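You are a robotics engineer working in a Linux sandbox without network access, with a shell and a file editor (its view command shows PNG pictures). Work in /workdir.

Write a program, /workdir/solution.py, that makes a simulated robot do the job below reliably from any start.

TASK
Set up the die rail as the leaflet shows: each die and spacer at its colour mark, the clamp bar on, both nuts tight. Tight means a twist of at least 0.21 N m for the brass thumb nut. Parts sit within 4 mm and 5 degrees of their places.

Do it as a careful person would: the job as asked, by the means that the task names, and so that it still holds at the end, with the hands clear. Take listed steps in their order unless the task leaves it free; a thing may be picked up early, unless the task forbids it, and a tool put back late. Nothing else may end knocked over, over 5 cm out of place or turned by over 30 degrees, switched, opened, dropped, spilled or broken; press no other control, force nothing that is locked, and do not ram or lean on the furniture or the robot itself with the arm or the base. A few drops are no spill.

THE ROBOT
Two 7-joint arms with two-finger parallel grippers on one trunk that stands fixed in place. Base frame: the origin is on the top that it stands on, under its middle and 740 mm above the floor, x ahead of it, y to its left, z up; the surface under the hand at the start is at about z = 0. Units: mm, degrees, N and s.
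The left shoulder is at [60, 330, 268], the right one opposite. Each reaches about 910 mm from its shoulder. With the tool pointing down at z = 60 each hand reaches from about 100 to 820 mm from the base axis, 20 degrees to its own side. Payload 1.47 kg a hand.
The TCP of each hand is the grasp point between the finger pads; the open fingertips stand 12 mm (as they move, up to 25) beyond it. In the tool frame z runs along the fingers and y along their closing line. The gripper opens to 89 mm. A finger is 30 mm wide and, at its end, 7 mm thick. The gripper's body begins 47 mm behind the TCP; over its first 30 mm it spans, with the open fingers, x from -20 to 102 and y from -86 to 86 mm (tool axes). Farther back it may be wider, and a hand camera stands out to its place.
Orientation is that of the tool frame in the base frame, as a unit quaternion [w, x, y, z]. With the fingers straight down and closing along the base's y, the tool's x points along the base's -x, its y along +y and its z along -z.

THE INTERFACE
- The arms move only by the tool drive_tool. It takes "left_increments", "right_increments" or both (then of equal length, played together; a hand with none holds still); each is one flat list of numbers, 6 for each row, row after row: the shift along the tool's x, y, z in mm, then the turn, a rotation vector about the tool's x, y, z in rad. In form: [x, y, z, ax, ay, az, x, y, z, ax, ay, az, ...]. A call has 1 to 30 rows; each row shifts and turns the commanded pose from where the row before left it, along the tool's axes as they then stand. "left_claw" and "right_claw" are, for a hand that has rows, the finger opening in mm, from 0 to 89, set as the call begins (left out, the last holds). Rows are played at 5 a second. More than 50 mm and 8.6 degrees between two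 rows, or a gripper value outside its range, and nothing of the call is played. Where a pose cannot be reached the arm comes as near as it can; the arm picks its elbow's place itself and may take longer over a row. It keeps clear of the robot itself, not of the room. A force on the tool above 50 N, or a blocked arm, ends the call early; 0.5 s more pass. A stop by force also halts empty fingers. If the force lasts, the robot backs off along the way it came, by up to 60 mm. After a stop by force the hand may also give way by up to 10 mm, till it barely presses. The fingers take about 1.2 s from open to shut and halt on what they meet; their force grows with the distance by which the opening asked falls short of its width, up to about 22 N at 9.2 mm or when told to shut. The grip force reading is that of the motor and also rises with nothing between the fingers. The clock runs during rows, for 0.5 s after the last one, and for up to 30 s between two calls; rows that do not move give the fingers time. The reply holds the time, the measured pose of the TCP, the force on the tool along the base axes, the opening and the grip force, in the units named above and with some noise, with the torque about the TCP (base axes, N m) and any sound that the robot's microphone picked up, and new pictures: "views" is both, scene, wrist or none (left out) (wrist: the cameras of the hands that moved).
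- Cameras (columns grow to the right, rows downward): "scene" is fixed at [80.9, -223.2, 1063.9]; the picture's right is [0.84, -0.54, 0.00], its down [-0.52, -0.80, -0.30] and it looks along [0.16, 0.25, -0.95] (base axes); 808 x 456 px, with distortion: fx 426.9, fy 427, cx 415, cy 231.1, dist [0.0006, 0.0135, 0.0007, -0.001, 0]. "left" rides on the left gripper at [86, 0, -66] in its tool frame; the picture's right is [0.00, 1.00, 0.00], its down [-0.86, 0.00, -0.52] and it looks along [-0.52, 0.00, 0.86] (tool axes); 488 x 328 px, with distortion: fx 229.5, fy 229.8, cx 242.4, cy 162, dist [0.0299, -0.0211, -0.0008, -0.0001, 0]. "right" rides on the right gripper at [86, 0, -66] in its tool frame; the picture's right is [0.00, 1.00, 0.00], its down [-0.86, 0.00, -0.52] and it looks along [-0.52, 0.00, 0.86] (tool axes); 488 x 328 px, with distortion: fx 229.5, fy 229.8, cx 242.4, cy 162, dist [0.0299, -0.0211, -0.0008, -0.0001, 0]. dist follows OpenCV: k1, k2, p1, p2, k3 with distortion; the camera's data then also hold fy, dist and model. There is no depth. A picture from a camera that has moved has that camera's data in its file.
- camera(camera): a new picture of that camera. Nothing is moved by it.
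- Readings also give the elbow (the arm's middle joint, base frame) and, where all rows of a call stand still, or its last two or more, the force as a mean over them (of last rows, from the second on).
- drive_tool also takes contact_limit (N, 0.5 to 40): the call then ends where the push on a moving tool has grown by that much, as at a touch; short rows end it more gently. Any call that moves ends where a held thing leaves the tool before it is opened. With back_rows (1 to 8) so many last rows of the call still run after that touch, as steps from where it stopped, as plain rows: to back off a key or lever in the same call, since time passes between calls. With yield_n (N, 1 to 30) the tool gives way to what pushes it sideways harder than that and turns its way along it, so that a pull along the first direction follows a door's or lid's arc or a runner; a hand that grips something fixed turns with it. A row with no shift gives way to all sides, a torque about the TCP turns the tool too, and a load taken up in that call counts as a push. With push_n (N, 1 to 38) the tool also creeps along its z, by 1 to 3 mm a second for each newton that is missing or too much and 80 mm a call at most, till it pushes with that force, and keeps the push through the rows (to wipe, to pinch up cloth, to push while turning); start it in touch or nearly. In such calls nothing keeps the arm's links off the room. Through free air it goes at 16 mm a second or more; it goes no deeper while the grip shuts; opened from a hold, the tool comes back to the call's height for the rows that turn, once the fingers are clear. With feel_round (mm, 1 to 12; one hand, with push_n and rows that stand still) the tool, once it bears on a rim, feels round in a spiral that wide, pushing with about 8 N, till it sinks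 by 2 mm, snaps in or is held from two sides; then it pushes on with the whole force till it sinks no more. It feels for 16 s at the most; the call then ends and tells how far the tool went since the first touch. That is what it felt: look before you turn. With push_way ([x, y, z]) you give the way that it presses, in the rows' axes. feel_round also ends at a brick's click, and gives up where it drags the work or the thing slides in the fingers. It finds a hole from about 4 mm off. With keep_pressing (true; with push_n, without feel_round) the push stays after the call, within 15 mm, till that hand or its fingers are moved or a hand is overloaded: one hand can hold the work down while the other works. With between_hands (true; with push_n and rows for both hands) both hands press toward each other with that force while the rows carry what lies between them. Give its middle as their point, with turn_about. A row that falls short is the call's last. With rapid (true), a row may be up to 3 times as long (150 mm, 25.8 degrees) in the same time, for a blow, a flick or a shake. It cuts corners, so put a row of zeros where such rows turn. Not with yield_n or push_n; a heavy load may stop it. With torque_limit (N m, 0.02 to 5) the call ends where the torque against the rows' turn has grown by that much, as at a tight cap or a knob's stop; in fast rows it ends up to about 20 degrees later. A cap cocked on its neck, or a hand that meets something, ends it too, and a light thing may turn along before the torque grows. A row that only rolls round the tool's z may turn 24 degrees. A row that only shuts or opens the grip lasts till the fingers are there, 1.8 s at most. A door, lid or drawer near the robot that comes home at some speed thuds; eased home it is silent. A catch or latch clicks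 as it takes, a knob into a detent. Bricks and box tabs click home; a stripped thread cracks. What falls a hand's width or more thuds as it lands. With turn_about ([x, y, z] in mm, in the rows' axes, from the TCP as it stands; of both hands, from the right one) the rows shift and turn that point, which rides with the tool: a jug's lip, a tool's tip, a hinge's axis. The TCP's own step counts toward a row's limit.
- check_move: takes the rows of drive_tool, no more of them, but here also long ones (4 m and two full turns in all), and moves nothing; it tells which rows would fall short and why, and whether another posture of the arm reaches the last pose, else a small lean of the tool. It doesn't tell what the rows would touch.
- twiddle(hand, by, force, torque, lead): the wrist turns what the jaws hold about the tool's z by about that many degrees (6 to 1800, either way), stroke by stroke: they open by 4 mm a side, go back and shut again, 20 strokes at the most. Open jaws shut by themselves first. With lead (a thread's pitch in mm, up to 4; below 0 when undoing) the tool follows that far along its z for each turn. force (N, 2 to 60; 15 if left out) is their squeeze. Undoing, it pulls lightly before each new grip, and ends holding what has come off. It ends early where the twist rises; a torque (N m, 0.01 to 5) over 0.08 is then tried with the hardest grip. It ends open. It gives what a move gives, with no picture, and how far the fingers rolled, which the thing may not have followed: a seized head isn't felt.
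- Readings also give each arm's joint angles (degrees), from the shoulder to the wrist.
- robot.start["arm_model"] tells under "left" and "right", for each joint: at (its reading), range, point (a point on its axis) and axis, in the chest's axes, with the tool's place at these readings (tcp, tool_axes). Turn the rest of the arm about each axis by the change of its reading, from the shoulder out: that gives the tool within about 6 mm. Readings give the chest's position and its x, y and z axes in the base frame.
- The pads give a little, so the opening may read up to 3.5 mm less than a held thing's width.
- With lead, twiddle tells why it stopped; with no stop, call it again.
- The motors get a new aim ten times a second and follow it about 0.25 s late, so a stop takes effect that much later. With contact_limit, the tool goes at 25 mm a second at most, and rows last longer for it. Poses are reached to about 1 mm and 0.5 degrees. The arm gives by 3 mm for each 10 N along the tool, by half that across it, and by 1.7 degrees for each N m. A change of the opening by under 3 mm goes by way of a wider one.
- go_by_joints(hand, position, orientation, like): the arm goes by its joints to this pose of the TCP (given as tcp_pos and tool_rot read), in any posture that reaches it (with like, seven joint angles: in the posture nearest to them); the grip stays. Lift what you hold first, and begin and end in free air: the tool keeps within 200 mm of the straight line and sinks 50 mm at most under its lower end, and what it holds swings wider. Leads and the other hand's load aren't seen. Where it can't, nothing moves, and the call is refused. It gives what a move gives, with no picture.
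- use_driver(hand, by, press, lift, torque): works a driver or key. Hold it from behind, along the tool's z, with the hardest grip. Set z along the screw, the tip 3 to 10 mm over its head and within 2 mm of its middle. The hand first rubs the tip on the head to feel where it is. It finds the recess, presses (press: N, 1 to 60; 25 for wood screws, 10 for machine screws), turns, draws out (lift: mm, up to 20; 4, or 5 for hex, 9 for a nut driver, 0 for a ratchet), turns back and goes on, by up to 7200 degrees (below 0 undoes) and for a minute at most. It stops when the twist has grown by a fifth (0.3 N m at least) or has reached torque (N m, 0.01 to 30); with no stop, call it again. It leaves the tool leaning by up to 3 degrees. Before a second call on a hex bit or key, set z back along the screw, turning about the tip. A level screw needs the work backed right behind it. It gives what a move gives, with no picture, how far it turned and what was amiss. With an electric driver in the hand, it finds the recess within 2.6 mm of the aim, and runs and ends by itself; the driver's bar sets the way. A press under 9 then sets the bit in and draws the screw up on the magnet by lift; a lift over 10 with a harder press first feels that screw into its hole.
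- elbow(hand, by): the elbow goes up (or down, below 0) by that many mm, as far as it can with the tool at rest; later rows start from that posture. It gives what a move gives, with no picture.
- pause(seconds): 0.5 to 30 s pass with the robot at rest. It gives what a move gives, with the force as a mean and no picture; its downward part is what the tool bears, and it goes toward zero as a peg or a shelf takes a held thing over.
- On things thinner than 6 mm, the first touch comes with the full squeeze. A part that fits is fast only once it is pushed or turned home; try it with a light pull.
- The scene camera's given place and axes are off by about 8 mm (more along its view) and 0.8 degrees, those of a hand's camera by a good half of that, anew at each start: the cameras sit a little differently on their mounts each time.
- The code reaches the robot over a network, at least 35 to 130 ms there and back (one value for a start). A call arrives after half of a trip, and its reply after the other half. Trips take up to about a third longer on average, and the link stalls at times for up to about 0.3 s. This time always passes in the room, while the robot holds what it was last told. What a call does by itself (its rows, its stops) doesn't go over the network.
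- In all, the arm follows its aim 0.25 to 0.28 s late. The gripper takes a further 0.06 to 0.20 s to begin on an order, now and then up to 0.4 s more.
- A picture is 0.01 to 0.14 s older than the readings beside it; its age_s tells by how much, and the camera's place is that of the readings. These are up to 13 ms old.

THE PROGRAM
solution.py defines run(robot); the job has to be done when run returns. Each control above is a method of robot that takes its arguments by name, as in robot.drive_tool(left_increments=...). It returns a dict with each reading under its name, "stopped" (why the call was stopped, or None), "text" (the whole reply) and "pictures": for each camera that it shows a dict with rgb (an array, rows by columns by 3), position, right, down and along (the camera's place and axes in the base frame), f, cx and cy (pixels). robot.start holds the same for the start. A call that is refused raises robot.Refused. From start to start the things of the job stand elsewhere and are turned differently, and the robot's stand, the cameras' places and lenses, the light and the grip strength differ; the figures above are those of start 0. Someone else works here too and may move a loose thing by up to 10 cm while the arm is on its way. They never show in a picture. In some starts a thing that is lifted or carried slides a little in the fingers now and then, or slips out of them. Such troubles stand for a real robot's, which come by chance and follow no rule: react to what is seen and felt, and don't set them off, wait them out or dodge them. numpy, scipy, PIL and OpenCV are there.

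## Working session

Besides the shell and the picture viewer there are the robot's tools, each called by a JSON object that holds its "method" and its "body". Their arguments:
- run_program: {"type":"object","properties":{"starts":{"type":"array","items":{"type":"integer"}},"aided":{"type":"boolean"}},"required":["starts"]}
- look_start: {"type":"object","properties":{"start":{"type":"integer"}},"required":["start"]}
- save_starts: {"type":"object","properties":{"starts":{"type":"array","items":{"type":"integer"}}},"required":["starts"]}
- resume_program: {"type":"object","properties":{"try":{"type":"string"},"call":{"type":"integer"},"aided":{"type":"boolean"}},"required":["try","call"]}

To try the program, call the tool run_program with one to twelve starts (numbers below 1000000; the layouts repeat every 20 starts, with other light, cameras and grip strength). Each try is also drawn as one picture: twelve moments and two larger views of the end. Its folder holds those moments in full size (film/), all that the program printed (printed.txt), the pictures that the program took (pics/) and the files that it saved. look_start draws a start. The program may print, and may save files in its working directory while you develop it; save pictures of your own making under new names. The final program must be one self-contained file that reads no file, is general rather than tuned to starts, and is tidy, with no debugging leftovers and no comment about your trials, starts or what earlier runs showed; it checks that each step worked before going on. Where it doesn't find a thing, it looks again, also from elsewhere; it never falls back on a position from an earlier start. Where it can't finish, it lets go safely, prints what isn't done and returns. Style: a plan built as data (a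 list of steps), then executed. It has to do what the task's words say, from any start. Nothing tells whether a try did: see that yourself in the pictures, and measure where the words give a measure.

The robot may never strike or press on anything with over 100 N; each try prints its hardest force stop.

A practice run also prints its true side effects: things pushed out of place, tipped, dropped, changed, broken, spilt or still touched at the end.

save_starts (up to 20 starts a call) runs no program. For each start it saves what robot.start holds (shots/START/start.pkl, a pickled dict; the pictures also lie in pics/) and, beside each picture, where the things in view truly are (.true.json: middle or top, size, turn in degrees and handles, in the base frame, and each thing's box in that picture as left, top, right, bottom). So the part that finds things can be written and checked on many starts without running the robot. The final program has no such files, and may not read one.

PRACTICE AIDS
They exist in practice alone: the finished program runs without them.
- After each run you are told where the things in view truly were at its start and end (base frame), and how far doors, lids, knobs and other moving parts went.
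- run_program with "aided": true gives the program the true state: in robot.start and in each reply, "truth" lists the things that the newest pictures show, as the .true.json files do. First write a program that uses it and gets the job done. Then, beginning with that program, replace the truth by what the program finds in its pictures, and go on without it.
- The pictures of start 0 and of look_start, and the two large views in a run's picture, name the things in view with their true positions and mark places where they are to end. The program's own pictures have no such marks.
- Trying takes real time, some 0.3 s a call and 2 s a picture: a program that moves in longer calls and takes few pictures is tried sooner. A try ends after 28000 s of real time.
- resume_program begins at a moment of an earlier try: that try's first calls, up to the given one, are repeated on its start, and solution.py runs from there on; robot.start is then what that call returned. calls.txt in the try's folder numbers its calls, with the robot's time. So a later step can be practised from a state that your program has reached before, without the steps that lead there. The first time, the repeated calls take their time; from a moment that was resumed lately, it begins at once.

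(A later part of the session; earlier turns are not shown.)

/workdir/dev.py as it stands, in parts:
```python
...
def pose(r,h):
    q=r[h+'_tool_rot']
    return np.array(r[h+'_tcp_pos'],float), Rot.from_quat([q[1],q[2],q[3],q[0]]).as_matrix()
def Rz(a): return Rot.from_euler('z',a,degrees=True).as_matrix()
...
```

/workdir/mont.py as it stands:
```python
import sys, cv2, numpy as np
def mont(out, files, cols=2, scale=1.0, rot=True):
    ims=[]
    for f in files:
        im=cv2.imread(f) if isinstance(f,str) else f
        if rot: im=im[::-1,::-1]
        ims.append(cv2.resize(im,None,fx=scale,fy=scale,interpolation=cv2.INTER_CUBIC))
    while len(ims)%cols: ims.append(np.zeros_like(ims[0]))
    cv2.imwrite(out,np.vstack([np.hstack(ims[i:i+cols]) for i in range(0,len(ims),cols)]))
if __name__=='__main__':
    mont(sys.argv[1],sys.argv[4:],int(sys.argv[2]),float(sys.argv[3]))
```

{"method": "run_program", "body": {"starts": [0], "aided": true}}

```text
start 0: the program ran to its end; ended at 81 s after 94 calls; force stops 0; side effects: none; picture: runs/004_start0/film.png
truly, at the start (base frame, mm): green-marked die middle [136.0, 125.0, 26.0], turned 169.0 degrees; gap spacer middle [302.0, 349.0, 30.0], turned -94.0 degrees; purple-marked die middle [377.0, 343.0, 36.0], turned -94.0 degrees; white-marked die middle [446.0, 220.0, 26.0], turned -54.0 degrees; yellow-marked die middle [308.0, -404.0, 26.0], turned 15.0 degrees; blue-marked die middle [285.0, -309.0, 36.0], turned -86.0 degrees; gap spacer middle [459.0, -400.0, 20.0], turned -177.0 degrees; red-marked die middle [562.0, -326.0, 26.0], turned -180.0 degrees; clamp bar middle [429.0, -23.0, 36.0], turned -92.0 degrees; brass thumb nut middle [496.0, 48.0, 11.0], turned 37.0 degrees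; brass thumb nut middle [495.0, -133.0, 11.0], turned -1.0 degrees; bar rest middle [458.0, -24.0, 8.0], turned -92.0 degrees; leaflet middle [629.0, -10.0, 133.0], turned -90.0 degrees; die block middle [322.0, -307.0, 10.0], turned -86.0 degrees; die block middle [339.0, 346.0, 10.0], turned -94.0 degrees
truly, at the end (base frame, mm): green-marked die middle [136.0, 125.0, 26.0], turned 169.0 degrees; gap spacer middle [302.0, 349.0, 30.0], turned -94.0 degrees; purple-marked die middle [377.0, 343.0, 36.0], turned -94.0 degrees; white-marked die middle [446.0, 220.0, 26.0], turned -54.0 degrees; yellow-marked die middle [308.0, -404.0, 26.0], turned 15.0 degrees; blue-marked die middle [285.0, -309.0, 36.0], turned -86.0 degrees; gap spacer middle [459.0, -400.0, 20.0], turned -177.0 degrees; red-marked die middle [562.0, -326.0, 26.0], turned -180.0 degrees; clamp bar middle [429.0, -23.0, 36.0], turned -92.0 degrees; brass thumb nut middle [496.0, 48.0, 11.0], turned 37.0 degrees; brass thumb nut middle [495.0, -133.0, 11.0], turned -1.0 degrees; die block middle [339.0, 346.0, 10.0], turned -94.0 degrees; die block middle [322.0, -307.0, 10.0], turned -86.0 degrees; bar rest middle [458.0, -24.0, 8.0], turned -92.0 degrees
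```

```bash
cd /workdir; cat runs/004_start0/log.txt | cut -c1-400
```

```text
1.9 right [ 350. -450.  364.] [-0.4  0.9  1. ] [0. 0. 0.] None [68.7, -65.9, -42.5, 118.4, -42.2, 113.4, -151.7] [1.0, 0.7, 0.3] 88.7
3.1 left [350.   0. 250.] [ 2.7 -1.3 -2.2] [-0.23  0.   -0.11] None [53.1, -5.8, -4.3, 120.1, -0.6, 65.9, -130.9] [0.5, -1.2, 0.7] 88.8
t: 3.1
left_tcp_pos: [352.7, -1.3, 247.8]
left_tool_rot: [0.0, -0.001, 1.0, 0.002]
left_ft_force: [0.5, -1.2, 0.7]
left_torque: [-0.01, -0.01, -0.03]
left_grip_width: 88.8
left_grip_force: 0.0
left_joint angles: [53.1, -5.8, -4.3, 120.1, -0.6, 65.9, -130.9]
left_elbow: [74.5, 315.1, 565.3]
right_tcp_pos: [349.5, -449.3, 365.0]
right_tool_rot: [0.0, 0.0, 1.0, 0.0]
right_ft_force: [0.1, -0.6, 0.0]
right_torque: [0.03, 0.0, 0.02]
right_grip_width: 88.7
right_grip_force: 0.1
right_joint angles: [68.7, -65.9, -42.5, 118.4, -42.3, 113.5, -151.7]
right_elbow: [-1.9, -574.7, 422.9]
left joints allow a turn about the tool's z of: [40.0, -300.0]
chest position: [0.1, -0.1, 268.0]
chest axes: [[1.0, 0.0, 0.0], [0.0, 1.0, 0.0], [0.0, 0.0, 1.0]]
still 3.9 [352.7, -0.8, 247.8] [0.0, 0.0, 1.0, 0.0]
still 4.7 [352.7, -0.8, 247.9] [0.0, 0.0, 1.0, 0.0]
still 5.5 [352.8, -0.8, 247.8] [0.0, 0.0, 1.0, 0.0]
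still 6.2 [352.7, -0.8, 247.8] [0.0, 0.0, 1.0, 0.0]
still 7.0 [352.7, -0.8, 247.8] [0.0, 0.0, 1.0, 0.0]
x-.5 7.8 [351.9, -0.3, 248.7] [0.0, 0.0, 1.0, 0.0]
x-.5 8.6 [350.3, -0.7, 248.7] [0.0, 0.0, 1.0, 0.0]
x-.5 9.3 [349.8, 0.0, 248.9] [0.0, 0.0, 1.0, 0.0]
x-.5 10.1 [349.8, 0.0, 248.8] [0.0, 0.0, 1.0, 0.0]
x-.5 10.9 [348.8, 0.5, 249.7] [0.0, 0.0, 1.0, 0.0]
x-.5 11.7 [347.2, 0.0, 249.6] [0.0, 0.0, 1.0, 0.0]
x+.5 12.4 [347.3, 0.2, 249.6] [0.0, 0.0, 1.0, 0.0]
x+.5 13.2 [348.9, 0.5, 249.6] [0.0, 0.0, 1.0, 0.0]
x+.5 14.0 [348.8, 0.5, 249.6] [0.0, 0.0, 1.0, 0.0]
x+.5 14.8 [348.8, 0.5, 249.6] [0.0, 0.0, 1.0, 0.0]
x+.5 15.5 [349.6, 0.2, 249.6] [0.0, 0.0, 1.0, 0.0]
x+.5 16.3 [349.5, 0.2, 249.6] [0.0, 0.0, 1.0, 0.0]
y120 17.5 [351.0, 119.5, 250.2] [0.0, 0.0, 1.0, -0.002]
pause 18.6 [351.2, 119.4, 250.3] [0.0, 0.0, 1.0, 0.0]
y120 19.9 [348.2, -0.6, 249.9] [0.0, 0.0, 1.0, 0.001]
pause 20.9 [348.2, -0.5, 250.1] [0.0, 0.0, 1.0, 0.0]
y120 22.3 [349.7, 120.0, 251.2] [0.0, 0.0, 1.0, -0.001]
pause 23.3 [349.7, 119.5, 251.2] [0.0, 0.0, 1.0, 0.0]
y120 25.3 [348.2, 1.4, 251.2] [0.0, 0.0, 1.0, 0.0]
pause 26.3 [348.2, 1.3, 251.2] [0.0, 0.0, 1.0, 0.0]
{'stopped': None, 'text': 'every row is in reach', 'every row is in reach': '', 'truth': [{'name': 'green-marked die', 'centre': [136.0, 125.0, 26.0], 'size': [35.0, 40.0, 52.0], 'yaw': 169.0, 'tilt': 0, 'foot_top_z': [0.0, 52.0]}, {'name': 'gap spacer', 'centre': [302.0, 349.0, 30.0], 'size': [30.0, 40.0, 40.0], 'yaw': -94.0, 'tilt': 0, 'foot_top_z': [10.0, 50.0]}, {'name': 'purple-marked die', '
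{'stopped': None, 'text': 'every row is in reach', 'every row is in reach': '', 'truth': [{'name': 'green-marked die', 'centre': [136.0, 125.0, 26.0], 'size': [35.0, 40.0, 52.0], 'yaw': 169.0, 'tilt': 0, 'foot_top_z': [0.0, 52.0]}, {'name': 'gap spacer', 'centre': [302.0, 349.0, 30.0], 'size': [30.0, 40.0, 40.0], 'yaw': -94.0, 'tilt': 0, 'foot_top_z': [10.0, 50.0]}, {'name': 'purple-marked die', '
{'stopped': None, 'text': 'left hand would fall short: row 1, 2 (row 1: the arm is stretched; short by 209.0 mm and 0.0 degrees; no clear posture reaches the last pose from here)', 'left hand would fall short': 'row 1, 2 (row 1: the arm is stretched; short by 209.0 mm and 0.0 degrees; no clear posture reaches the last pose from here)', 'truth': [{'name': 'green-marked die', 'centre': [136.0, 125.0
time 33.33036160469055
28.9 left [339.4  -5.  266.9] [ 1.3  0.  -1. ] [-0.13  0.04  0.09] None [50.1, 4.2, -7.6, 104.9, 13.8, 86.2, -140.5] [-0.6, 0.3, 0.5] 88.8
31.1 left [297.5 145.  135.3] [ 1.6 -2.  -0.4] [ 0.12 -0.1   0.1 ] None [43.3, -31.5, -2.1, 164.3, -11.9, 40.1, -130.1] [-0.9, -0.3, -0.8] 88.8
33.0 left [297.5  -5.  135.3] [-2.1  0.5  0. ] [-0.23  0.13  0.02] None [48.7, -6.9, 9.4, 142.6, -11.6, 39.6, -113.3] [0.6, 0.2, -0.8] 88.8
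34.8 left [ 297.5 -155.   135.3] [2.1 0.7 0.6] [-0.02 -0.21 -0.23] None [53.6, 17.1, 14.2, 112.7, -18.4, 48.1, -100.8] [0.0, 0.3, -0.9] 88.8
36.9 left [ 358.9 -155.   104.3] [-1.  -0.8  1. ] [0.22 0.24 0.05] None [38.2, 39.5, 17.6, 83.5, 8.6, 73.1, -130.2] [-0.7, -0.5, 0.8] 88.8
38.8 left [358.9  -5.  104.3] [ 0.2  0.  -0.9] [-0.11 -0.21 -0.02] None [25.1, 19.6, 17.2, 113.7, 11.0, 65.9, -143.9] [-0.3, -0.1, -0.6] 88.8
40.6 left [358.9 145.  104.3] [-0.   1.3 -0.8] [ 0.   -0.21  0.  ] None [14.1, 5.1, 11.6, 131.8, 10.0, 65.1, -160.2] [0.2, -0.5, 0.0] 88.8
43.1 left [320.2 154.8 117.8] [ 0.9 -0.9  0.2] [ 0.36 -0.03  0.13] None [70.0, -24.9, -37.8, 156.3, -20.6, 45.8, -175.5] [0.2, 0.4, -1.1] 88.8
45.6 left [310.  150.5 117.8] [-0.2  0.5 -0.6] [-0.    0.32 -0.16] None [124.9, -104.4, -68.1, 150.1, -78.1, 113.6, -175.2] [0.1, 0.3, -0.7] 88.8
46.4 left [310.  212.  134.9] [ -0.8 -56.9 -15. ] [ 0.12 22.89 -0.19] None [126.5, -115.6, -65.0, 151.1, -81.3, 122.0, -175.4] [-0.2, -0.1, -0.2] 88.8
48.3 left [310.   14.4 190.2] [ 0.8 -0.  -2.7] [-0.    0.16 -0.08] None [154.6, -87.6, -64.5, 127.3, -71.9, 108.6, -164.5] [-0.1, -0.1, -0.6] 88.8
50.0 left [ 310.  -179.5  117.8] [-0.1 52.5 19.3] [-0.32  0.16 -0.16] None [175.6, -63.5, -90.1, 107.9, -64.9, 82.3, -168.0] [-0.4, 0.1, 1.0] 88.8
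51.0 left [323.7 -91.3 190.2] [-11.2 -25.9 -39.3] [ -0.34  -0.39 -34.13] None [175.3, -79.9, -77.8, 108.1, -76.7, 97.9, -175.4] [-0.5, 0.4, 0.5] 88.8
51.9 left [ 304.  -155.   135.9] [ 7.7 38.7 14.9] [ -0.87   0.12 -78.71] None [175.4, -80.9, -77.1, 108.7, -77.8, 98.8, -175.3] [-0.6, -0.6, 0.2] 88.8
52.8 left [329.4  -5.  190.2] [ -18.  -110.1  -39.4] [ -0.87   0.12 -78.71] None [175.4, -82.1, -76.3, 109.0, -78.6, 99.8, -175.0] [0.9, 0.2, -0.2] 88.8
53.6 left [304.  145.  135.9] [   6.2 -255.8   14.3] [ -0.99  -0.   -77.82] None [175.3, -85.6, -74.2, 110.0, -80.9, 102.6, -175.3] [-0.4, -0.3, -0.5] 88.8
54.5 left [305.8 149.2 135.9] [   3.7 -259.2   14.3] [  -1.03    0.43 -122.33] None [175.5, -86.5, -73.5, 110.3, -81.6, 103.6, -175.5] [-0.2, 0.4, 0.7] 88.8
55.3 left [310.  151.  135.9] [  -1.4 -258.8   13.7] [  -1.19    0.95 -167.33] None [175.3, -87.4, -73.1, 110.8, -82.1, 104.2, -175.3] [-0.7, 0.6, -0.1] 88.8
time 89.23698401451111
56.2 left [377.  340.8 109.3] [ -69.1 -447.    40.5] [ -30.17    4.3  -164.28] None [175.4, -88.7, -72.2, 111.2, -82.9, 105.5, -175.5] [0.0, 1.5, -0.5] 88.8
57.1 left [360.8 359.2 105.6] [ -53.5 -462.3   44. ] [  -1.21    0.35 -121.92] None [175.4, -90.6, -71.0, 111.8, -84.1, 107.2, -175.2] [0.4, 0.8, -0.3] 88.8
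58.0 left [354.  343.  105.6] [ -47.7 -441.6   43.5] [ -1.61  -0.   -76.35] None [175.3, -93.3, -69.4, 113.3, -86.0, 109.4, -175.2] [0.6, -0.2, 0.8] 88.8
59.3 left [377.  345.2 109.3] [ -58.9 -353.6   31.2] [ 1.18 14.75 10.45] None [163.5, -115.9, -59.1, 130.6, -94.1, 124.4, -175.5] [1.0, 0.1, -0.1] 88.8
62.3 left [393.2 326.8 105.6] [-1.6  2.5  2.7] [-0.27  0.24  0.03] None [89.6, -96.7, -72.1, 146.8, -78.8, 105.6, -168.2] [0.3, -0.1, -0.5] 88.8
64.8 left [427.3 343.   89.4] [1.3 0.1 0.8] [-0.22  0.07 -0.05] None [107.4, -85.5, -82.5, 118.0, -63.6, 111.4, -129.7] [-0.1, -0.4, -0.1] 88.8
67.1 left [381.2 343.  109.2] [-0.1  0.6 -0.6] [-0.03 -0.17 -0.23] None [70.7, -96.4, -73.5, 161.9, -88.4, 91.9, -128.2] [0.2, 0.8, -0.1] 88.8
68.5 left [306.2 349.  103.2] [0.6 0.4 0.7] [-0.03 -0.17 -0.23] None [46.7, -96.9, -69.0, 176.3, -79.8, 87.2, -137.1] [0.5, 1.4, 0.4] 88.8
70.8 left [352.3 349.   83.4] [-0.5 -0.9 -0.5] [-0.12  0.18  0.56] None [92.9, -74.7, -84.5, 135.2, -56.7, 100.0, -132.2] [-0.3, -0.3, 0.6] 88.8
73.3 left [318.2 332.8  99.6] [-0.7 -1.2 -0.4] [-0.04 -0.11 -0.33] None [72.2, -91.5, -70.7, 161.3, -72.1, 97.4, -170.3] [-0.5, -0.3, 0.5] 88.8
74.4 left [302.  351.2 103.3] [ 13.4 -17.4  -2.6] [ -6.53  15.94 -37.97] None [76.4, -115.7, -70.2, 161.2, -78.9, 117.4, -175.3] [0.9, 0.1, -0.1] 88.8
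75.3 left [279.  349.   99.6] [ 35.8 -15.9   1. ] [  -2.56   -2.99 -127.86] None [76.6, -115.5, -70.2, 161.2, -78.8, 117.4, -175.5] [-0.6, 0.8, 0.1] 88.8
76.3 left [285.8 365.2  99.6] [ 29.1 -33.1   1.5] [  -3.93   -1.36 -172.33] None [77.0, -115.2, -69.9, 161.4, -78.8, 117.4, -175.6] [0.6, 0.4, 0.8] 88.8
81.0 left [302.  346.8 103.3] [0.6 0.2 1. ] [-0.15  0.13  0.11] None [79.0, -70.8, -63.9, 162.7, -68.4, 97.0, -26.6] [-0.4, -0.3, 0.7] 88.8
time 136.13482332229614
```

```bash
cd /workdir; cat > t1.py <<'EOF'
from dev import *
import cv2
from mont import mont
S=pickle.load(open('runs/004_start0/shots.pkl','rb'))
for i,s in enumerate(S):
    p,R=pose(s['read'],'left'); c=s['pic']
    Rc=np.array([c['right'],c['down'],c['along']]).T
    if i%3==0: print(i,s['tag'],(R.T@(c['position']-p)).round(2),(R.T@Rc).round(4).tolist(),c['age_s'])
mont('view/a.png',[S[i]['pic']['rgb'][...,::-1] for i in (7,8,22,24,25,26,28,31)],3,1.3)
EOF
python3 t1.py
```

```text
0 rail [ 87.03  -0.09 -65.87] [[0.0002, -0.8559, -0.5171], [1.0, 0.0002, -0.0001], [0.0002, -0.5171, 0.8559]] 0.018
3 rail [ 87.42   0.27 -66.35] [[-0.0002, -0.8559, -0.517], [1.0, -0.0007, 0.0009], [-0.001, -0.517, 0.8559]] 0.036
6 rail [ 87.26  -0.1  -65.57] [[0.0007, -0.8562, -0.5168], [1.0, 0.0, 0.0015], [-0.0013, -0.5168, 0.8562]] 0.041
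9 rail [ 86.34  -1.03 -65.82] [[0.0008, -0.8561, -0.5168], [1.0, 0.0012, -0.0004], [0.001, -0.5168, 0.8561]] 0.042
12 rail [ 86.43  -0.78 -66.41] [[0.0019, -0.8577, -0.514], [1.0, 0.0022, 0.0], [0.0011, -0.514, 0.8578]] 0.035
15 rail [ 86.1   -1.03 -65.99] [[0.0004, -0.8558, -0.5173], [1.0, 0.001, -0.0009], [0.0012, -0.5174, 0.8558]] 0.032
18 purple [ 86.    -1.19 -66.42] [[0.0019, -0.8569, -0.5155], [1.0, 0.0023, 0.0001], [0.001, -0.5154, 0.8569]] 0.028
21 purple [ 86.5   -1.06 -65.89] [[0.001, -0.8566, -0.5158], [1.0, 0.0016, -0.0005], [0.0012, -0.5158, 0.8568]] 0.047
24 purple [ 87.76  -0.12 -66.49] [[-0.0006, -0.8561, -0.5168], [1.0, -0.0014, 0.001], [-0.0016, -0.5168, 0.8561]] 0.038
27 spacer [ 87.21  -0.5  -66.26] [[0.001, -0.8567, -0.5159], [1.0, 0.0016, -0.0008], [0.0016, -0.5158, 0.8568]] 0.039
30 spacer [ 87.13  -0.81 -66.11] [[0.0009, -0.8557, -0.5175], [1.0001, 0.001, 0.0002], [0.0003, -0.5175, 0.8557]] 0.028
```

View /workdir/view/a.png

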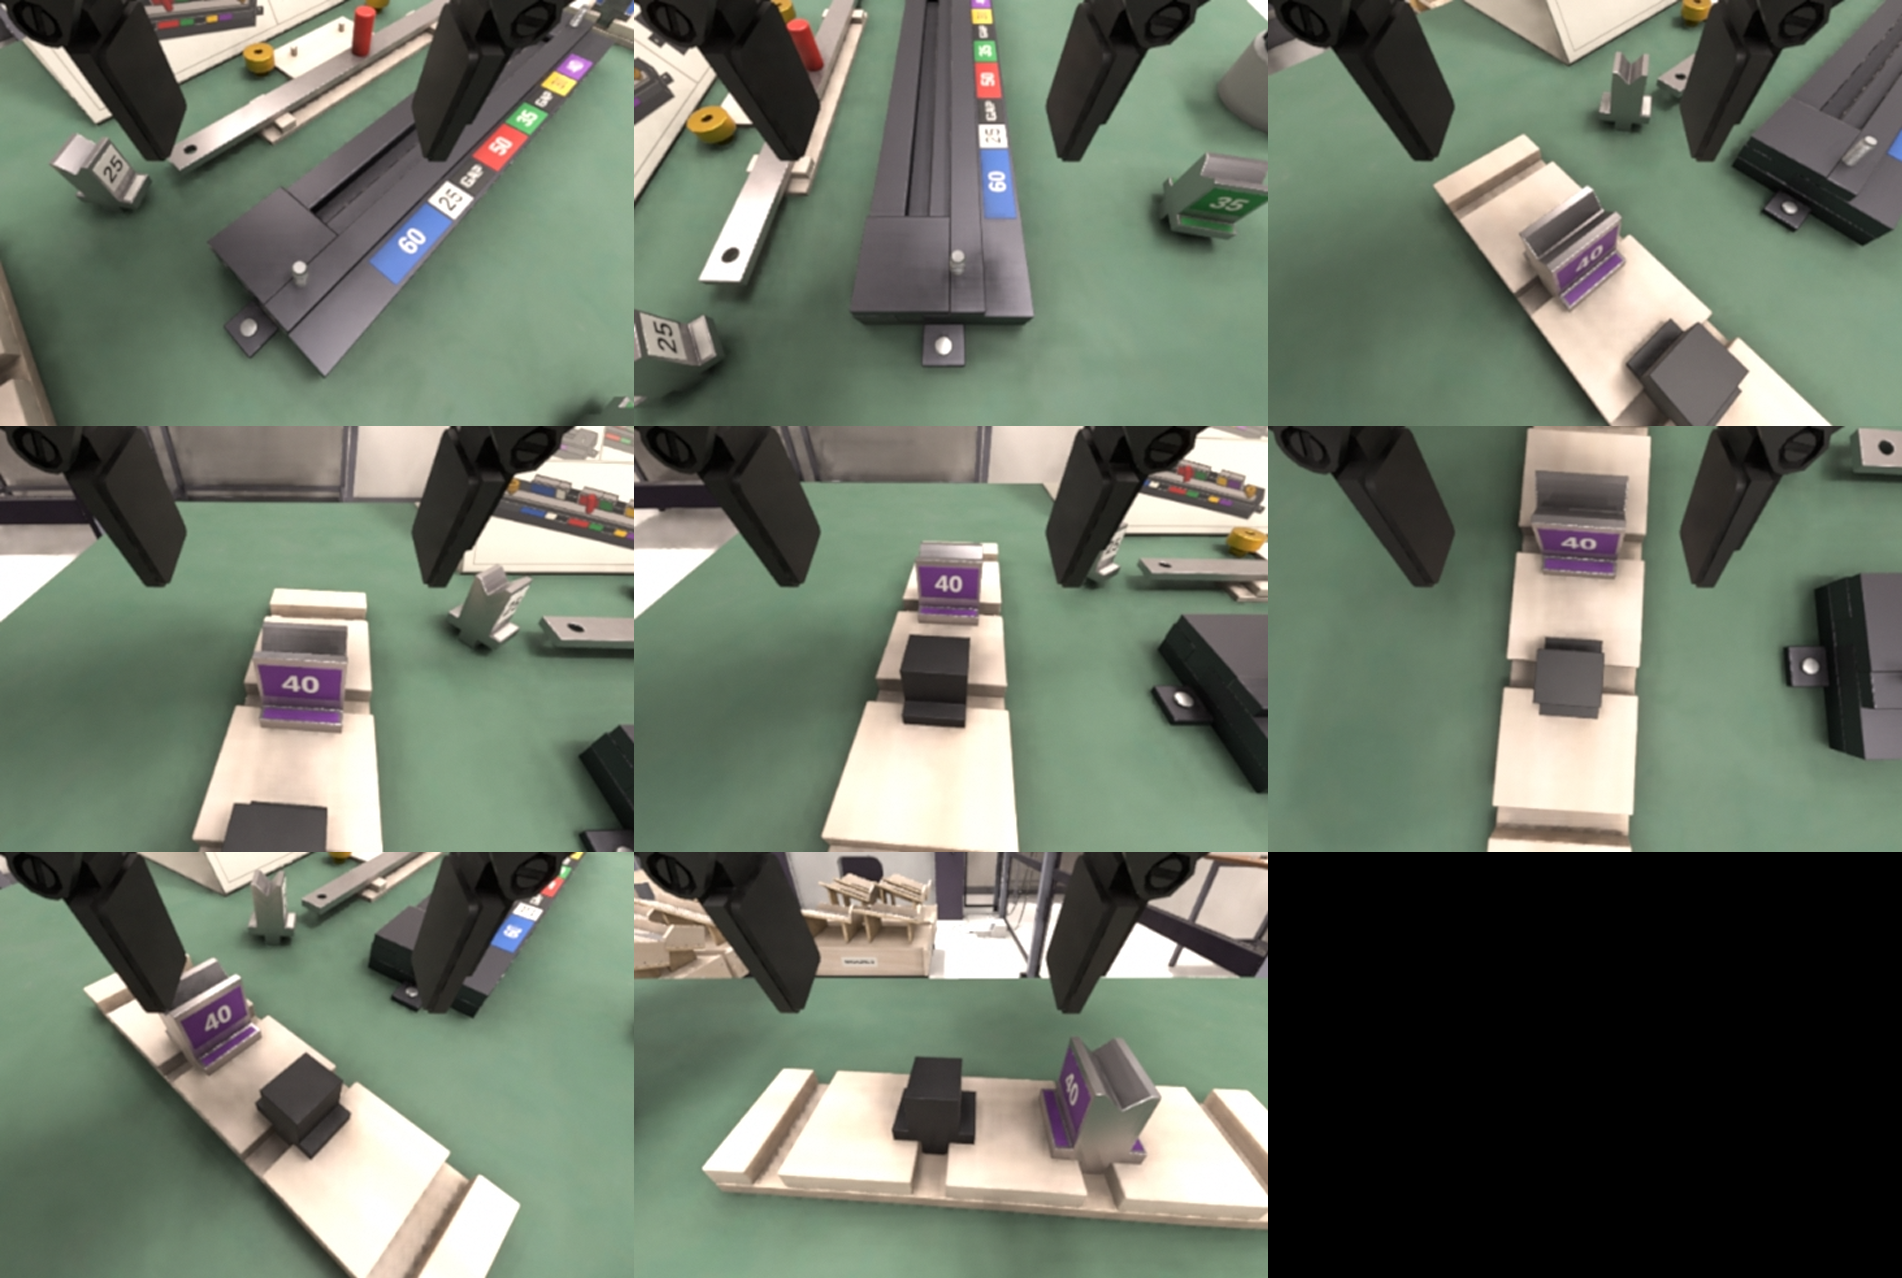

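```bash
cd /workdir; cat > t1.py <<'EOF'
from dev import *
import cv2
S=pickle.load(open('runs/004_start0/shots.pkl','rb'))
for i,s in enumerate(S):
    p,R=pose(s['read'],'left'); c=s['pic']
    Rc=np.array([c['right'],c['down'],c['along']]).T
    print(i,p,(c['position']-R@[86,0,-66]-p).round(1),(R.T@(c['position']-p)).round(1))
def proj(c,P):
    Rc=np.array([c['right'],c['down'],c['along']])
    Q=(P-c['position'])@Rc.T; x=Q[:,0]/Q[:,2];y=Q[:,1]/Q[:,2]
    k1,k2,p1,p2,k3=c['dist'];r2=x*x+y*y;g=1+k1*r2+k2*r2*r2
    return np.c_[c['f']*(x*g+2*p1*x*y+p2*(r2+2*x*x))+c['cx'],c['fy']*(y*g+p1*(r2+2*y*y)+2*p2*x*y)+c['cy']]
X,Y=np.meshgrid(np.arange(380,230,-.25),np.arange(230,-230,-.25),indexing='ij')
out=[]
for i in (0,5):
  c=S[i]['pic']
  uv=proj(c,np.c_[X.ravel(),Y.ravel(),np.full(X.size,24.)]).astype(np.float32).reshape(*X.shape,2)
  out.append(cv2.remap(c['rgb'],uv[...,0],uv[...,1],cv2.INTER_CUBIC))
cv2.imwrite('view/a.png',np.vstack(out)[...,::-1])
EOF
python3 t1.py
```

```text
0 [340.7  -5.  265.9] [-1.  -0.1  0.2] [ 87.   -0.1 -65.9]
1 [299.1 143.  134.9] [-1.6  0.1  0.3] [ 87.5   0.1 -66.6]
2 [295.4  -4.5 135.3] [-1.5  0.  -0.2] [ 87.5   0.  -66.1]
3 [ 299.6 -154.3  135.9] [-1.5  0.3  0.1] [ 87.4   0.3 -66.4]
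4 [ 357.9 -155.8  105.3] [-1.4 -0.2  0.2] [ 87.3  -0.2 -65.6]
5 [359.1  -5.  103.4] [-1.6 -0.2  0.3] [ 87.6  -0.2 -65.6]
6 [358.9 146.3 103.5] [-1.3 -0.1  0.1] [ 87.3  -0.1 -65.6]
7 [321.1 153.9 118. ] [-1.8  0.3 -0.1] [ 87.5  -1.  -65.9]
8 [309.8 151.  117.2] [-1.   0.5  0.1] [ 86.5  -1.  -66.1]
9 [309.2 155.1 119.9] [-1.   0.3 -0.2] [ 86.3  -1.  -65.8]
10 [310.8  14.4 187.5] [-1.4  0.3  0.2] [ 86.3  -1.4 -66.2]
11 [ 309.9 -127.   137.1] [-1.5  0.7  0.1] [ 86.7  -1.5 -66.1]
12 [ 312.5 -117.2  150.9] [-0.7  0.6  0.4] [ 86.4  -0.8 -66.4]
13 [ 311.7 -116.3  150.8] [-1.2  0.4  0.3] [ 86.2  -1.3 -66.4]
14 [ 311.4 -115.1  150.8] [-1.1  0.5  0. ] [ 86.3  -1.2 -66.1]
15 [ 310.2 -110.8  150.2] [-1.   0.3 -0. ] [ 86.1  -1.  -66. ]
16 [ 309.5 -110.   150.2] [-1.1  0.6  0.1] [ 86.3  -1.2 -66.1]
17 [ 308.6 -107.8  149.6] [-1.1  0.4  0.4] [ 86.1  -1.2 -66.4]
18 [ 307.9 -106.2  149.8] [-1.2  0.3  0.4] [ 86.   -1.2 -66.4]
19 [ 307.3 -103.1  149.6] [-0.7  0.   0.1] [ 85.9  -0.7 -66.1]
20 [306.3 -98.6 149.1] [-1.   0.2  0.1] [ 85.9  -1.1 -66.1]
21 [318.1  -8.4 140.5] [-1.   0.7 -0.2] [ 86.5  -1.1 -65.9]
22 [391.6 329.3 108.3] [-1.4  0.4 -0.1] [ 87.2  -0.7 -65.9]
23 [428.6 343.1  90.2] [-1.6  0.   0.4] [ 87.6   0.  -65.7]
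24 [381.1 343.6 108.6] [-1.8 -0.1  0. ] [ 87.8  -0.1 -66.5]
25 [306.8 349.4 103.9] [-1.5 -0.4 -0.3] [ 87.5  -0.4 -66.1]
26 [351.8 348.1  82.9] [-1.6  0.   0.1] [ 87.4  -0.  -65.4]
27 [317.5 331.6  99.2] [-1.2  0.5  0.3] [ 87.2  -0.5 -66.3]
28 [315.4 333.8 100.7] [-1.7  0.5 -0.1] [ 87.5  -1.  -66. ]
29 [314.8 333.1 100.6] [-1.7  0.2  0.3] [ 87.2  -1.2 -66.3]
30 [314.9 332.1 101.1] [-1.3  0.4  0.1] [ 87.1  -0.8 -66.1]
31 [302.6 347.  104.3] [-1.1 -0.6 -0.2] [ 86.6   1.1 -66. ]
```

View /workdir/view/a.png

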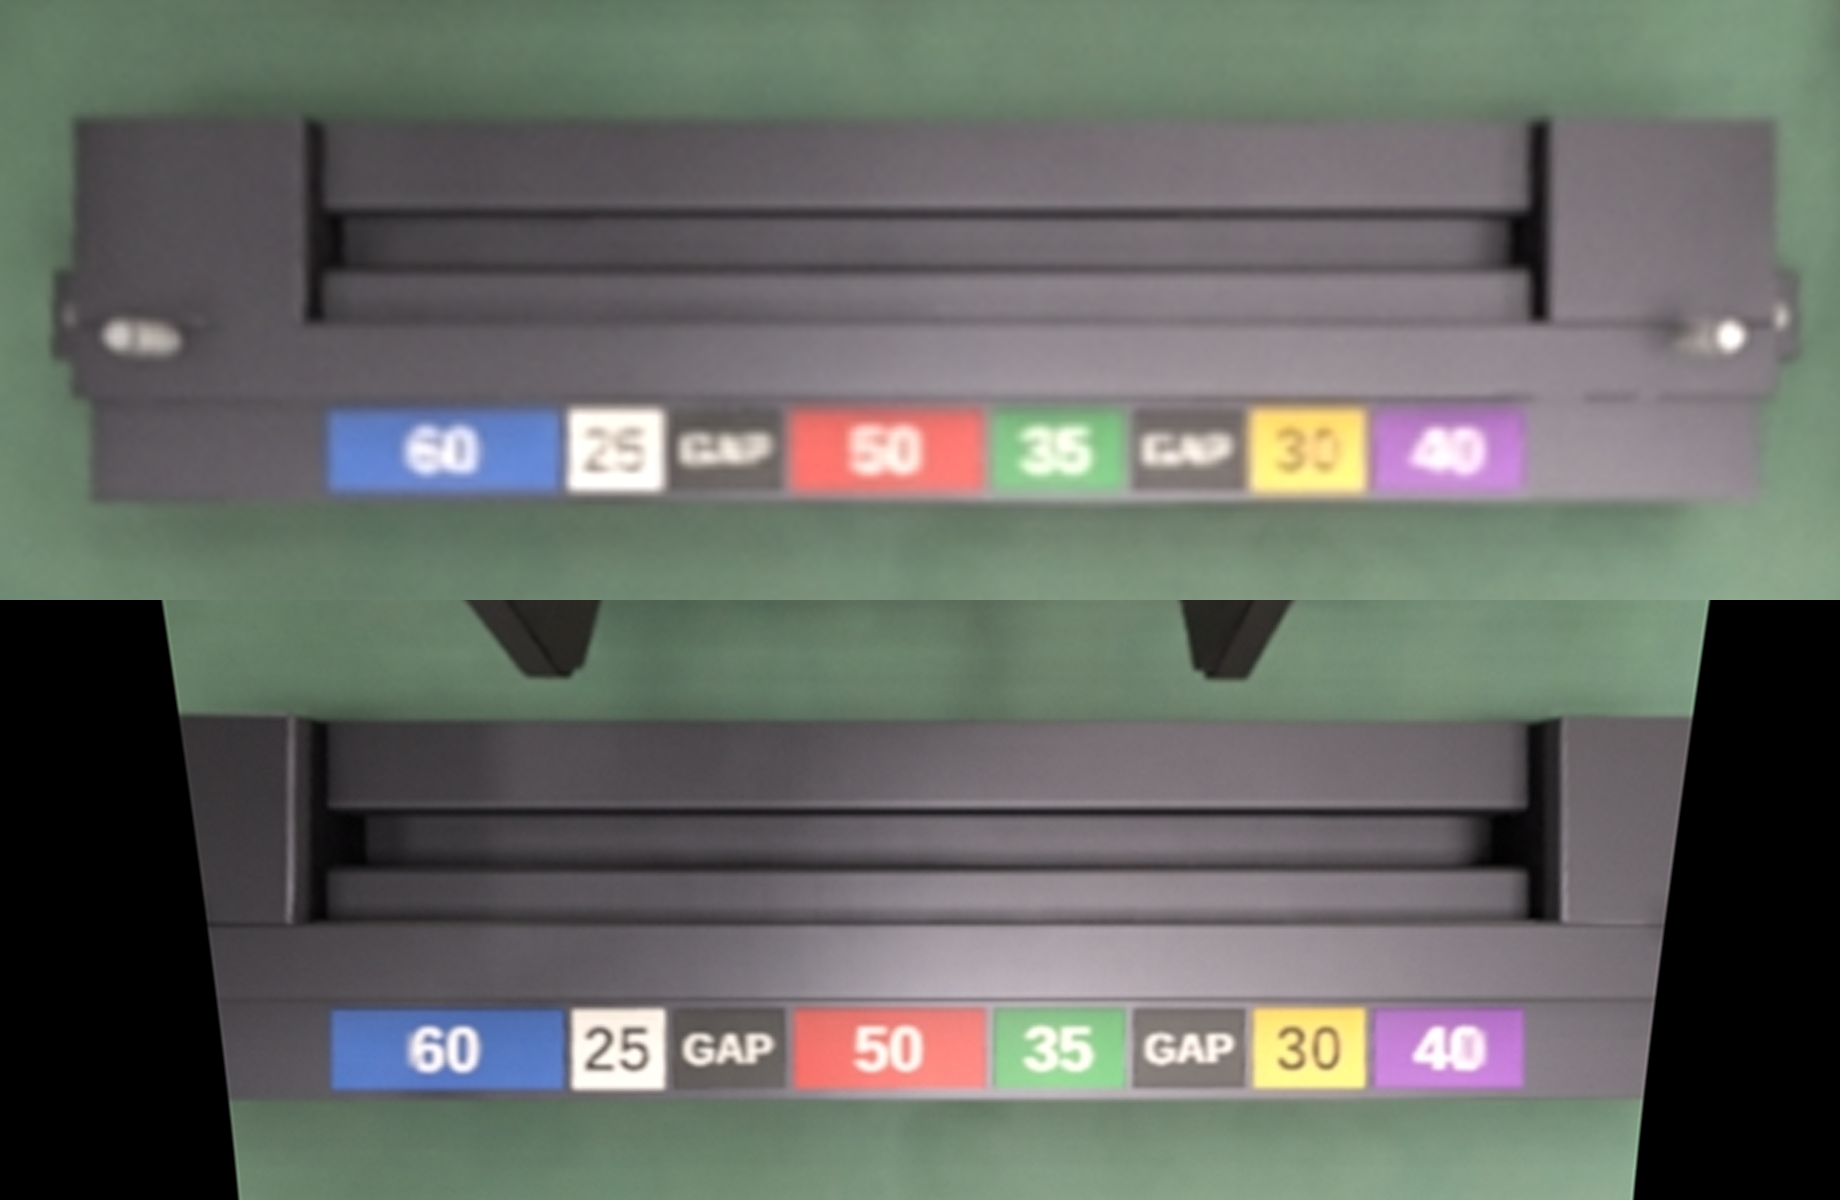

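```bash
cd /workdir; cat > geo.py <<'EOF'
from dev import *
import cv2
from scipy.optimize import least_squares
def rotv(v): return Rot.from_rotvec(v).as_matrix()
def campose(s,cal,src='cam'):
    c=s['pic']
    if src=='cam':
        Rc=Rot.from_matrix(np.array([c['right'],c['down'],c['along']]).T).as_matrix(); pc=np.array(c['position'])
    else:
        p,R=pose(s['read'],s['cam']); pc=p+R@[86.4,0,-66.1]; Rc=R@np.array([[0,-.8561,-.5168],[1,0,0],[0,-.5168,.8561]])
    return Rc@rotv(np.radians(cal[:3])), pc+Rc@cal[3:6]
def proj(s,cal,P,src='cam'):
    c=s['pic']; Rc,pc=campose(s,cal,src)
    Q=(P-pc)@Rc; z=np.maximum(Q[:,2],1); x=Q[:,0]/z;y=Q[:,1]/z
    k1,k2,p1,p2,k3=c['dist'];r2=np.minimum(x*x+y*y,2.5);g=1+k1*r2+k2*r2*r2
    e=cal[6:9] if len(cal)>6 else (0,0,0)
    return np.c_[(c['f']+e[0])*(x*g+2*p1*x*y+p2*(r2+2*x*x))+c['cx']+e[1],(c['fy']+e[0])*(y*g+p1*(r2+2*y*y)+2*p2*x*y)+c['cy']+e[2]]
def ray(s,cal,uv):
    c=s['pic']; Rc,pc=campose(s,cal)
    K=np.array([[c['f'],0,c['cx']],[0,c['fy'],c['cy']],[0,0,1]])
    n=cv2.undistortPoints(np.array(uv,float).reshape(-1,1,2),K,np.array(c['dist'])).reshape(-1,2)
    return pc,np.c_[n,np.ones(len(n))]@Rc.T
FM=np.zeros((328,488),np.uint8)
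cv2.fillPoly(FM,[np.array([[0,328],[0,290],[60,270],[122,196],[145,196],[180,240],[165,300],[150,328]]),np.array([[488,328],[488,290],[435,265],[380,196],[350,196],[335,240],[360,300],[380,328]])],1)
def search(s,uv,nrm,k):
    im=s.setdefault('im',cv2.GaussianBlur(s['pic']['rgb'].astype(np.float32),(0,0),.5))
    o=np.arange(-k-1,k+1.01,.25); t=np.c_[-nrm[:,1],nrm[:,0]]
    prof=0
    for a in(-1,0,1):
        q=(uv+a*t)[:,None]+o[None,:,None]*nrm[:,None]
        prof=prof+cv2.remap(im,q[...,0].astype(np.float32),q[...,1].astype(np.float32),cv2.INTER_CUBIC)/3
    g=np.linalg.norm(prof[:,4:]-prof[:,:-4],axis=2); oo=o[2:-2]
    pk=(g[:,1:-1]>=g[:,2:])&(g[:,1:-1]>g[:,:-2])
    sc=np.where(pk,g[:,1:-1]*np.exp(-.5*(oo[1:-1]/k)**2),0); j=sc.argmax(1)+1; i=np.arange(len(j))
    a,b,c=g[i,j-1],g[i,j],g[i,j+1]
    d=oo[j]+.25*.5*(a-c)/np.minimum(a-2*b+c,-1e-6)
    return d,np.where(sc.max(1)>0,b,0)
def hidden(P,eye,solids):
    h=np.zeros(len(P),bool); D=eye-P; D/=np.linalg.norm(D,axis=1)[:,None]
    for N,d in solids:
        num=(d-.25)[None]-P@N.T; den=D@N.T
        with np.errstate(all='ignore'): t=num/den
        lo=np.where(den<0,t,-np.inf).max(1); hi=np.where(den>0,t,np.inf).min(1)
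        h|=(np.maximum(lo,0)<hi)
    return h
def box(x0,x1,y0,y1,z0,z1):
    return np.array([[1,0,0],[-1,0,0],[0,1,0],[0,-1,0],[0,0,1],[0,0,-1.]]),np.array([x1,-x0,y1,-y0,z1,-z0])
def fit(S,model,par,free,ks=(8,5,3,2,2),src='cam',step=3,verbose=True,fm=True):
    """model(par)->(R,t,segments[n,2,3],solids); par has c0..c8"""
    par=dict(par)
    cal=lambda p:np.array([p.get('c%d'%i,0) for i in range(9)])
    for k in ks:
        R,t,E,sol=model(par); E=np.array(E,float)
        n=np.maximum(1,(np.linalg.norm(E[:,1]-E[:,0],axis=1)/step).astype(int))
        ei=np.repeat(np.arange(len(E)),n); fr=np.concatenate([(np.arange(m)+1)/(m+1) for m in n])
        obs=[]
        for s in S:
            Pl=E[ei,0]+fr[:,None]*(E[ei,1]-E[ei,0]); T=E[ei,1]-E[ei,0]; T/=np.linalg.norm(T,axis=1)[:,None]
            P=Pl@R.T+t; uv=proj(s,cal(par),P,src); tt=proj(s,cal(par),P+T@R.T*.1,src)-uv; tt/=np.linalg.norm(tt,axis=1)[:,None]+1e-12
            Rc,pc=campose(s,cal(par),src)
            ok=(uv>4).all(1)&(uv<[483,323]).all(1)&~hidden(Pl,R.T@(pc-t),sol)&((P-pc)@Rc[:,2]>30)
            if fm: ok[ok]=FM[uv[ok,1].astype(int),uv[ok,0].astype(int)]==0
            if ok.sum()==0: continue
            nr=np.c_[-tt[ok,1],tt[ok,0]]; d,g=search(s,uv[ok],nr,k); m=g>4
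            obs.append((s,np.flatnonzero(ok)[m],(uv[ok]+d[:,None]*nr)[m],nr[m],np.minimum(1,g[m]/25)**.5))
        def res(x,split=False):
            p=dict(par); p.update(zip(free,x)); R,t,E,_=model(p); E=np.array(E,float)
            P=(E[ei,0]+fr[:,None]*(E[ei,1]-E[ei,0]))@R.T+t
            r=[((proj(s,cal(p),P[i],src)-q)*nr).sum(1)*w for s,i,q,nr,w in obs]
            return r if split else np.concatenate(r+[(x-x0)*.05])
        x0=np.array([par.get(f,0) for f in free],float)
        o=least_squares(res,x0,loss='soft_l1' if k>2 else 'cauchy',f_scale=.15*k,max_nfev=15); par.update(zip(free,o.x))
    if verbose:
        print(' '.join('%s=%.2f'%(f,par[f]) for f in free)); print('med',np.median(np.abs(o.fun)).round(3),[round(float(np.median(np.abs(r))),2) for r in res(o.x,True) if len(r)])
    return par
def draw(s,model,par,sc=4,crop=None):
    cal=np.array([par.get('c%d'%i,0) for i in range(9)])
    R,t,E,sol=model(par); E=np.array(E,float)
    n=np.maximum(1,(np.linalg.norm(E[:,1]-E[:,0],axis=1)/1.5).astype(int))
    ei=np.repeat(np.arange(len(E)),n); fr=np.concatenate([(np.arange(m)+.5)/m for m in n])
    Pl=E[ei,0]+fr[:,None]*(E[ei,1]-E[ei,0]); Rc,pc=campose(s,cal)
    Pl=Pl[~hidden(Pl,R.T@(pc-t),sol)]
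    uv=proj(s,cal,Pl@R.T+t)
    im=cv2.resize(s['pic']['rgb'][...,::-1],None,fx=sc,fy=sc,interpolation=cv2.INTER_CUBIC)
    im=(255*(im/255.)**.7).astype(np.uint8)
    for u in uv:
        if abs(u).max()<1000: cv2.circle(im,tuple(((u+.5)*sc-.5).round().astype(int)),1,(0,0,255),-1)
    if crop:
        c=np.clip(uv.mean(0),crop/2,np.array([488,328])-crop/2); a=((c-crop/2)*sc).astype(int); im=im[a[1]:a[1]+crop*sc,a[0]:a[0]+crop*sc]
    return np.ascontiguousarray(im[::-1,::-1])
def rect(x0,x1,y0,y1,z):
    c=[(x0,y0,z),(x1,y0,z),(x1,y1,z),(x0,y1,z)]
    return [(c[i],c[(i+1)%4]) for i in range(4)]
EOF
cat > t2.py <<'EOF'
from geo import *
S=pickle.load(open('runs/004_start0/shots.pkl','rb'))
A=[];b=[]
for s in S:
    p,R=pose(s['read'],'left'); A.append(np.c_[R,np.eye(3)]); b.append(s['pic']['position']-p)
x=np.linalg.lstsq(np.vstack(A),np.concatenate(b),rcond=None)[0]; print(x.round(2),(np.vstack(A)@x-np.concatenate(b)).reshape(-1,3).std(0))
# rail frame: x along (blue at -x), y to the back
par=dict(x=268,y=-2,yaw=-90,z=24,w=10.3)
e=[330,563,571,665,672,786,794,985,994,1125,1132,1245,1253,1366,1375,1524]
for i,v in enumerate(e): par['e%d'%i]=(v-927)/4
def model(p):
    E=[]
    for i in (0,1,3,4,6,7): E+=rect(p['e%d'%(2*i)],p['e%d'%(2*i+1)],-p['w'],p['w'],0)
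    return Rz(p['yaw']),np.array([p['x'],p['y'],p['z']]),E,[box(-210,210,13,80,-20,6)]
V=S[:13]+[S[21]]
C=['c%d'%i for i in range(6)]
p=fit(V,model,par,['x','y','yaw','z']+C,ks=(6,5,4,3))
G=['w']+['e%d'%i for i in range(1,16) if i//2 not in(2,5)]
p=fit(V,model,p,['x','y','yaw','z']+C+G,ks=(3,2,1.5))
pickle.dump(p,open('cal0.pkl','wb'))
fit(V,model,p,['x','y','yaw','z']+C+G+['c6','c7','c8'],ks=(2,1.5))
fit(V,model,p,['x','y','yaw','z']+C+G,ks=(3,2,1.5),src='tcp')
EOF
time python3 t2.py
```

```text
[ 8.646e+01 -2.000e-02 -6.630e+01 -1.120e+00 -3.000e-02 -2.000e-01] [0.19706948 0.17080136 0.17144106]
x=264.19 y=-3.08 yaw=-90.03 z=23.84 c0=-0.37 c1=-0.35 c2=-0.06 c3=-0.36 c4=-3.66 c5=-4.74
med 0.549 [0.76, 0.38, 0.24, 0.34, 0.27, 0.46, 0.31, 1.66, 0.48, 0.62, 0.67, 0.73, 1.22, 0.92]
x=263.93 y=-2.13 yaw=-89.99 z=23.85 c0=-0.09 c1=-0.34 c2=-0.07 c3=0.09 c4=-2.73 c5=-5.38 w=10.22 e1=-89.24 e2=-89.24 e3=-65.16 e6=-33.39 e7=15.21 e8=16.99 e9=50.29 e12=82.34 e13=110.89 e14=110.90 e15=150.97
med 0.269 [0.39, 0.12, 0.15, 0.07, 0.28, 0.3, 0.35, 0.47, 0.31, 0.42, 0.3, 0.24, 0.79, 0.61]
x=264.02 y=-2.09 yaw=-89.98 z=23.78 c0=-1.19 c1=-0.38 c2=-0.09 c3=-0.71 c4=-1.85 c5=-9.38 w=10.16 e1=-89.09 e2=-89.09 e3=-65.32 e6=-33.36 e7=15.19 e8=17.02 e9=50.37 e12=82.31 e13=110.88 e14=110.88 e15=150.91 c6=3.97 c7=-1.43 c8=5.72
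med 0.247 [0.16, 0.11, 0.14, 0.08, 0.25, 0.27, 0.32, 0.42, 0.47, 0.37, 0.37, 0.28, 0.74, 0.42]
x=264.38 y=-1.69 yaw=-90.07 z=23.87 c0=-0.18 c1=-0.35 c2=-0.02 c3=0.70 c4=-3.43 c5=-6.05 w=10.20 e1=-89.21 e2=-89.23 e3=-65.46 e6=-33.37 e7=15.26 e8=16.98 e9=50.57 e12=82.44 e13=111.09 e14=111.10 e15=151.08
med 0.26 [0.33, 0.1, 0.14, 0.12, 0.31, 0.32, 0.36, 0.35, 0.57, 0.46, 0.44, 0.24, 0.44, 0.4]
real	0m18.170s
user	0m27.961s
sys	0m0.312s
```

```bash
cd /workdir; cat > t2.py <<'EOF'
from geo import *
S=pickle.load(open('runs/004_start0/shots.pkl','rb'))
par=pickle.load(open('cal0.pkl','rb')); par.update(g=.25,m=.75,w=10.2,y=-3)
L=np.array([60,25,30,50,35,30,30,40.])
def model(p):
    E=[]; c=np.cumsum(L+p['g'])-(L+p['g'])/2-(300+8*p['g'])/2
    for i in (0,1,3,4,6,7):
        r=rect(c[i]-L[i]/2+p['m'],c[i]+L[i]/2-p['m'],-p['w'],p['w'],0)
        E+=[r[0],r[2],r[3] if i in(0,3,6) else r[1]]
    return Rz(p['yaw']),np.array([p['x'],p['y'],p['z']]),E,[box(-210,210,12,80,-20,8)]
V=S[:13]+[S[21]]
C=['c%d'%i for i in range(6)]
p=fit(V,model,par,['x','y','yaw','z']+C,ks=(4,3,2))
G=['w','g','m']
p=fit(V,model,p,['x','y','yaw','z']+C+G,ks=(3,2,1.5))
pickle.dump(p,open('cal1.pkl','wb'))
fit(V,model,p,['x','y','yaw','z']+C+G+['c6','c7','c8'],ks=(2,2,1.5))
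fit(V,model,p,['x','y','yaw','z']+C+G,ks=(3,2,1.5),src='tcp')
for s in V:
    q=fit([s],model,p,['x','y'],ks=(3,2),verbose=False); print(round(q['x']-p['x'],2),round(q['y']-p['y'],2),end=' | ')
cv2.imwrite('view/a.png',np.vstack([np.hstack([draw(S[i],model,p,2) for i in ii]) for ii in((5,7),(8,12))]))
EOF
time python3 t2.py
```

```text
x=262.92 y=-2.05 yaw=-89.97 z=23.84 c0=-0.04 c1=-0.29 c2=-0.05 c3=0.89 c4=-3.38 c5=-5.96
med 0.279 [0.46, 0.13, 0.15, 0.09, 0.31, 0.37, 0.38, 0.57, 0.27, 0.28, 0.45, 0.43, 0.61, 0.37]
x=263.08 y=-1.78 yaw=-89.97 z=23.83 c0=-0.02 c1=-0.25 c2=-0.04 c3=0.99 c4=-3.16 c5=-5.96 w=10.22 g=0.25 m=0.83
med 0.244 [0.25, 0.13, 0.14, 0.08, 0.3, 0.33, 0.35, 0.61, 0.17, 0.26, 0.41, 0.48, 0.38, 0.21]
x=263.04 y=-2.03 yaw=-89.97 z=23.73 c0=-1.15 c1=-0.36 c2=-0.09 c3=0.59 c4=-2.50 c5=-9.93 w=10.16 g=0.24 m=0.79 c6=3.88 c7=-0.91 c8=5.68
med 0.221 [0.2, 0.12, 0.14, 0.07, 0.26, 0.3, 0.33, 0.39, 0.19, 0.2, 0.29, 0.45, 0.35, 0.36]
x=263.82 y=-1.97 yaw=-90.06 z=23.79 c0=-0.19 c1=-0.38 c2=-0.03 c3=1.44 c4=-3.97 c5=-6.27 w=10.21 g=0.26 m=0.79
med 0.228 [0.27, 0.1, 0.14, 0.12, 0.25, 0.33, 0.27, 0.45, 0.17, 0.19, 0.3, 1.14, 0.39, 0.32]
0.0 -0.24 | 0.03 0.03 | -0.03 -0.04 | 0.03 0.05 | 0.09 0.18 | -0.14 0.31 | 0.18 -0.65 | 0.66 2.18 | -0.04 -0.94 | -0.03 -0.51 | -0.12 -0.56 | 0.4 -0.35 | -1.26 -1.75 | -1.97 0.22 | 
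real	0m13.179s
user	0m21.087s
sys	0m0.268s
```

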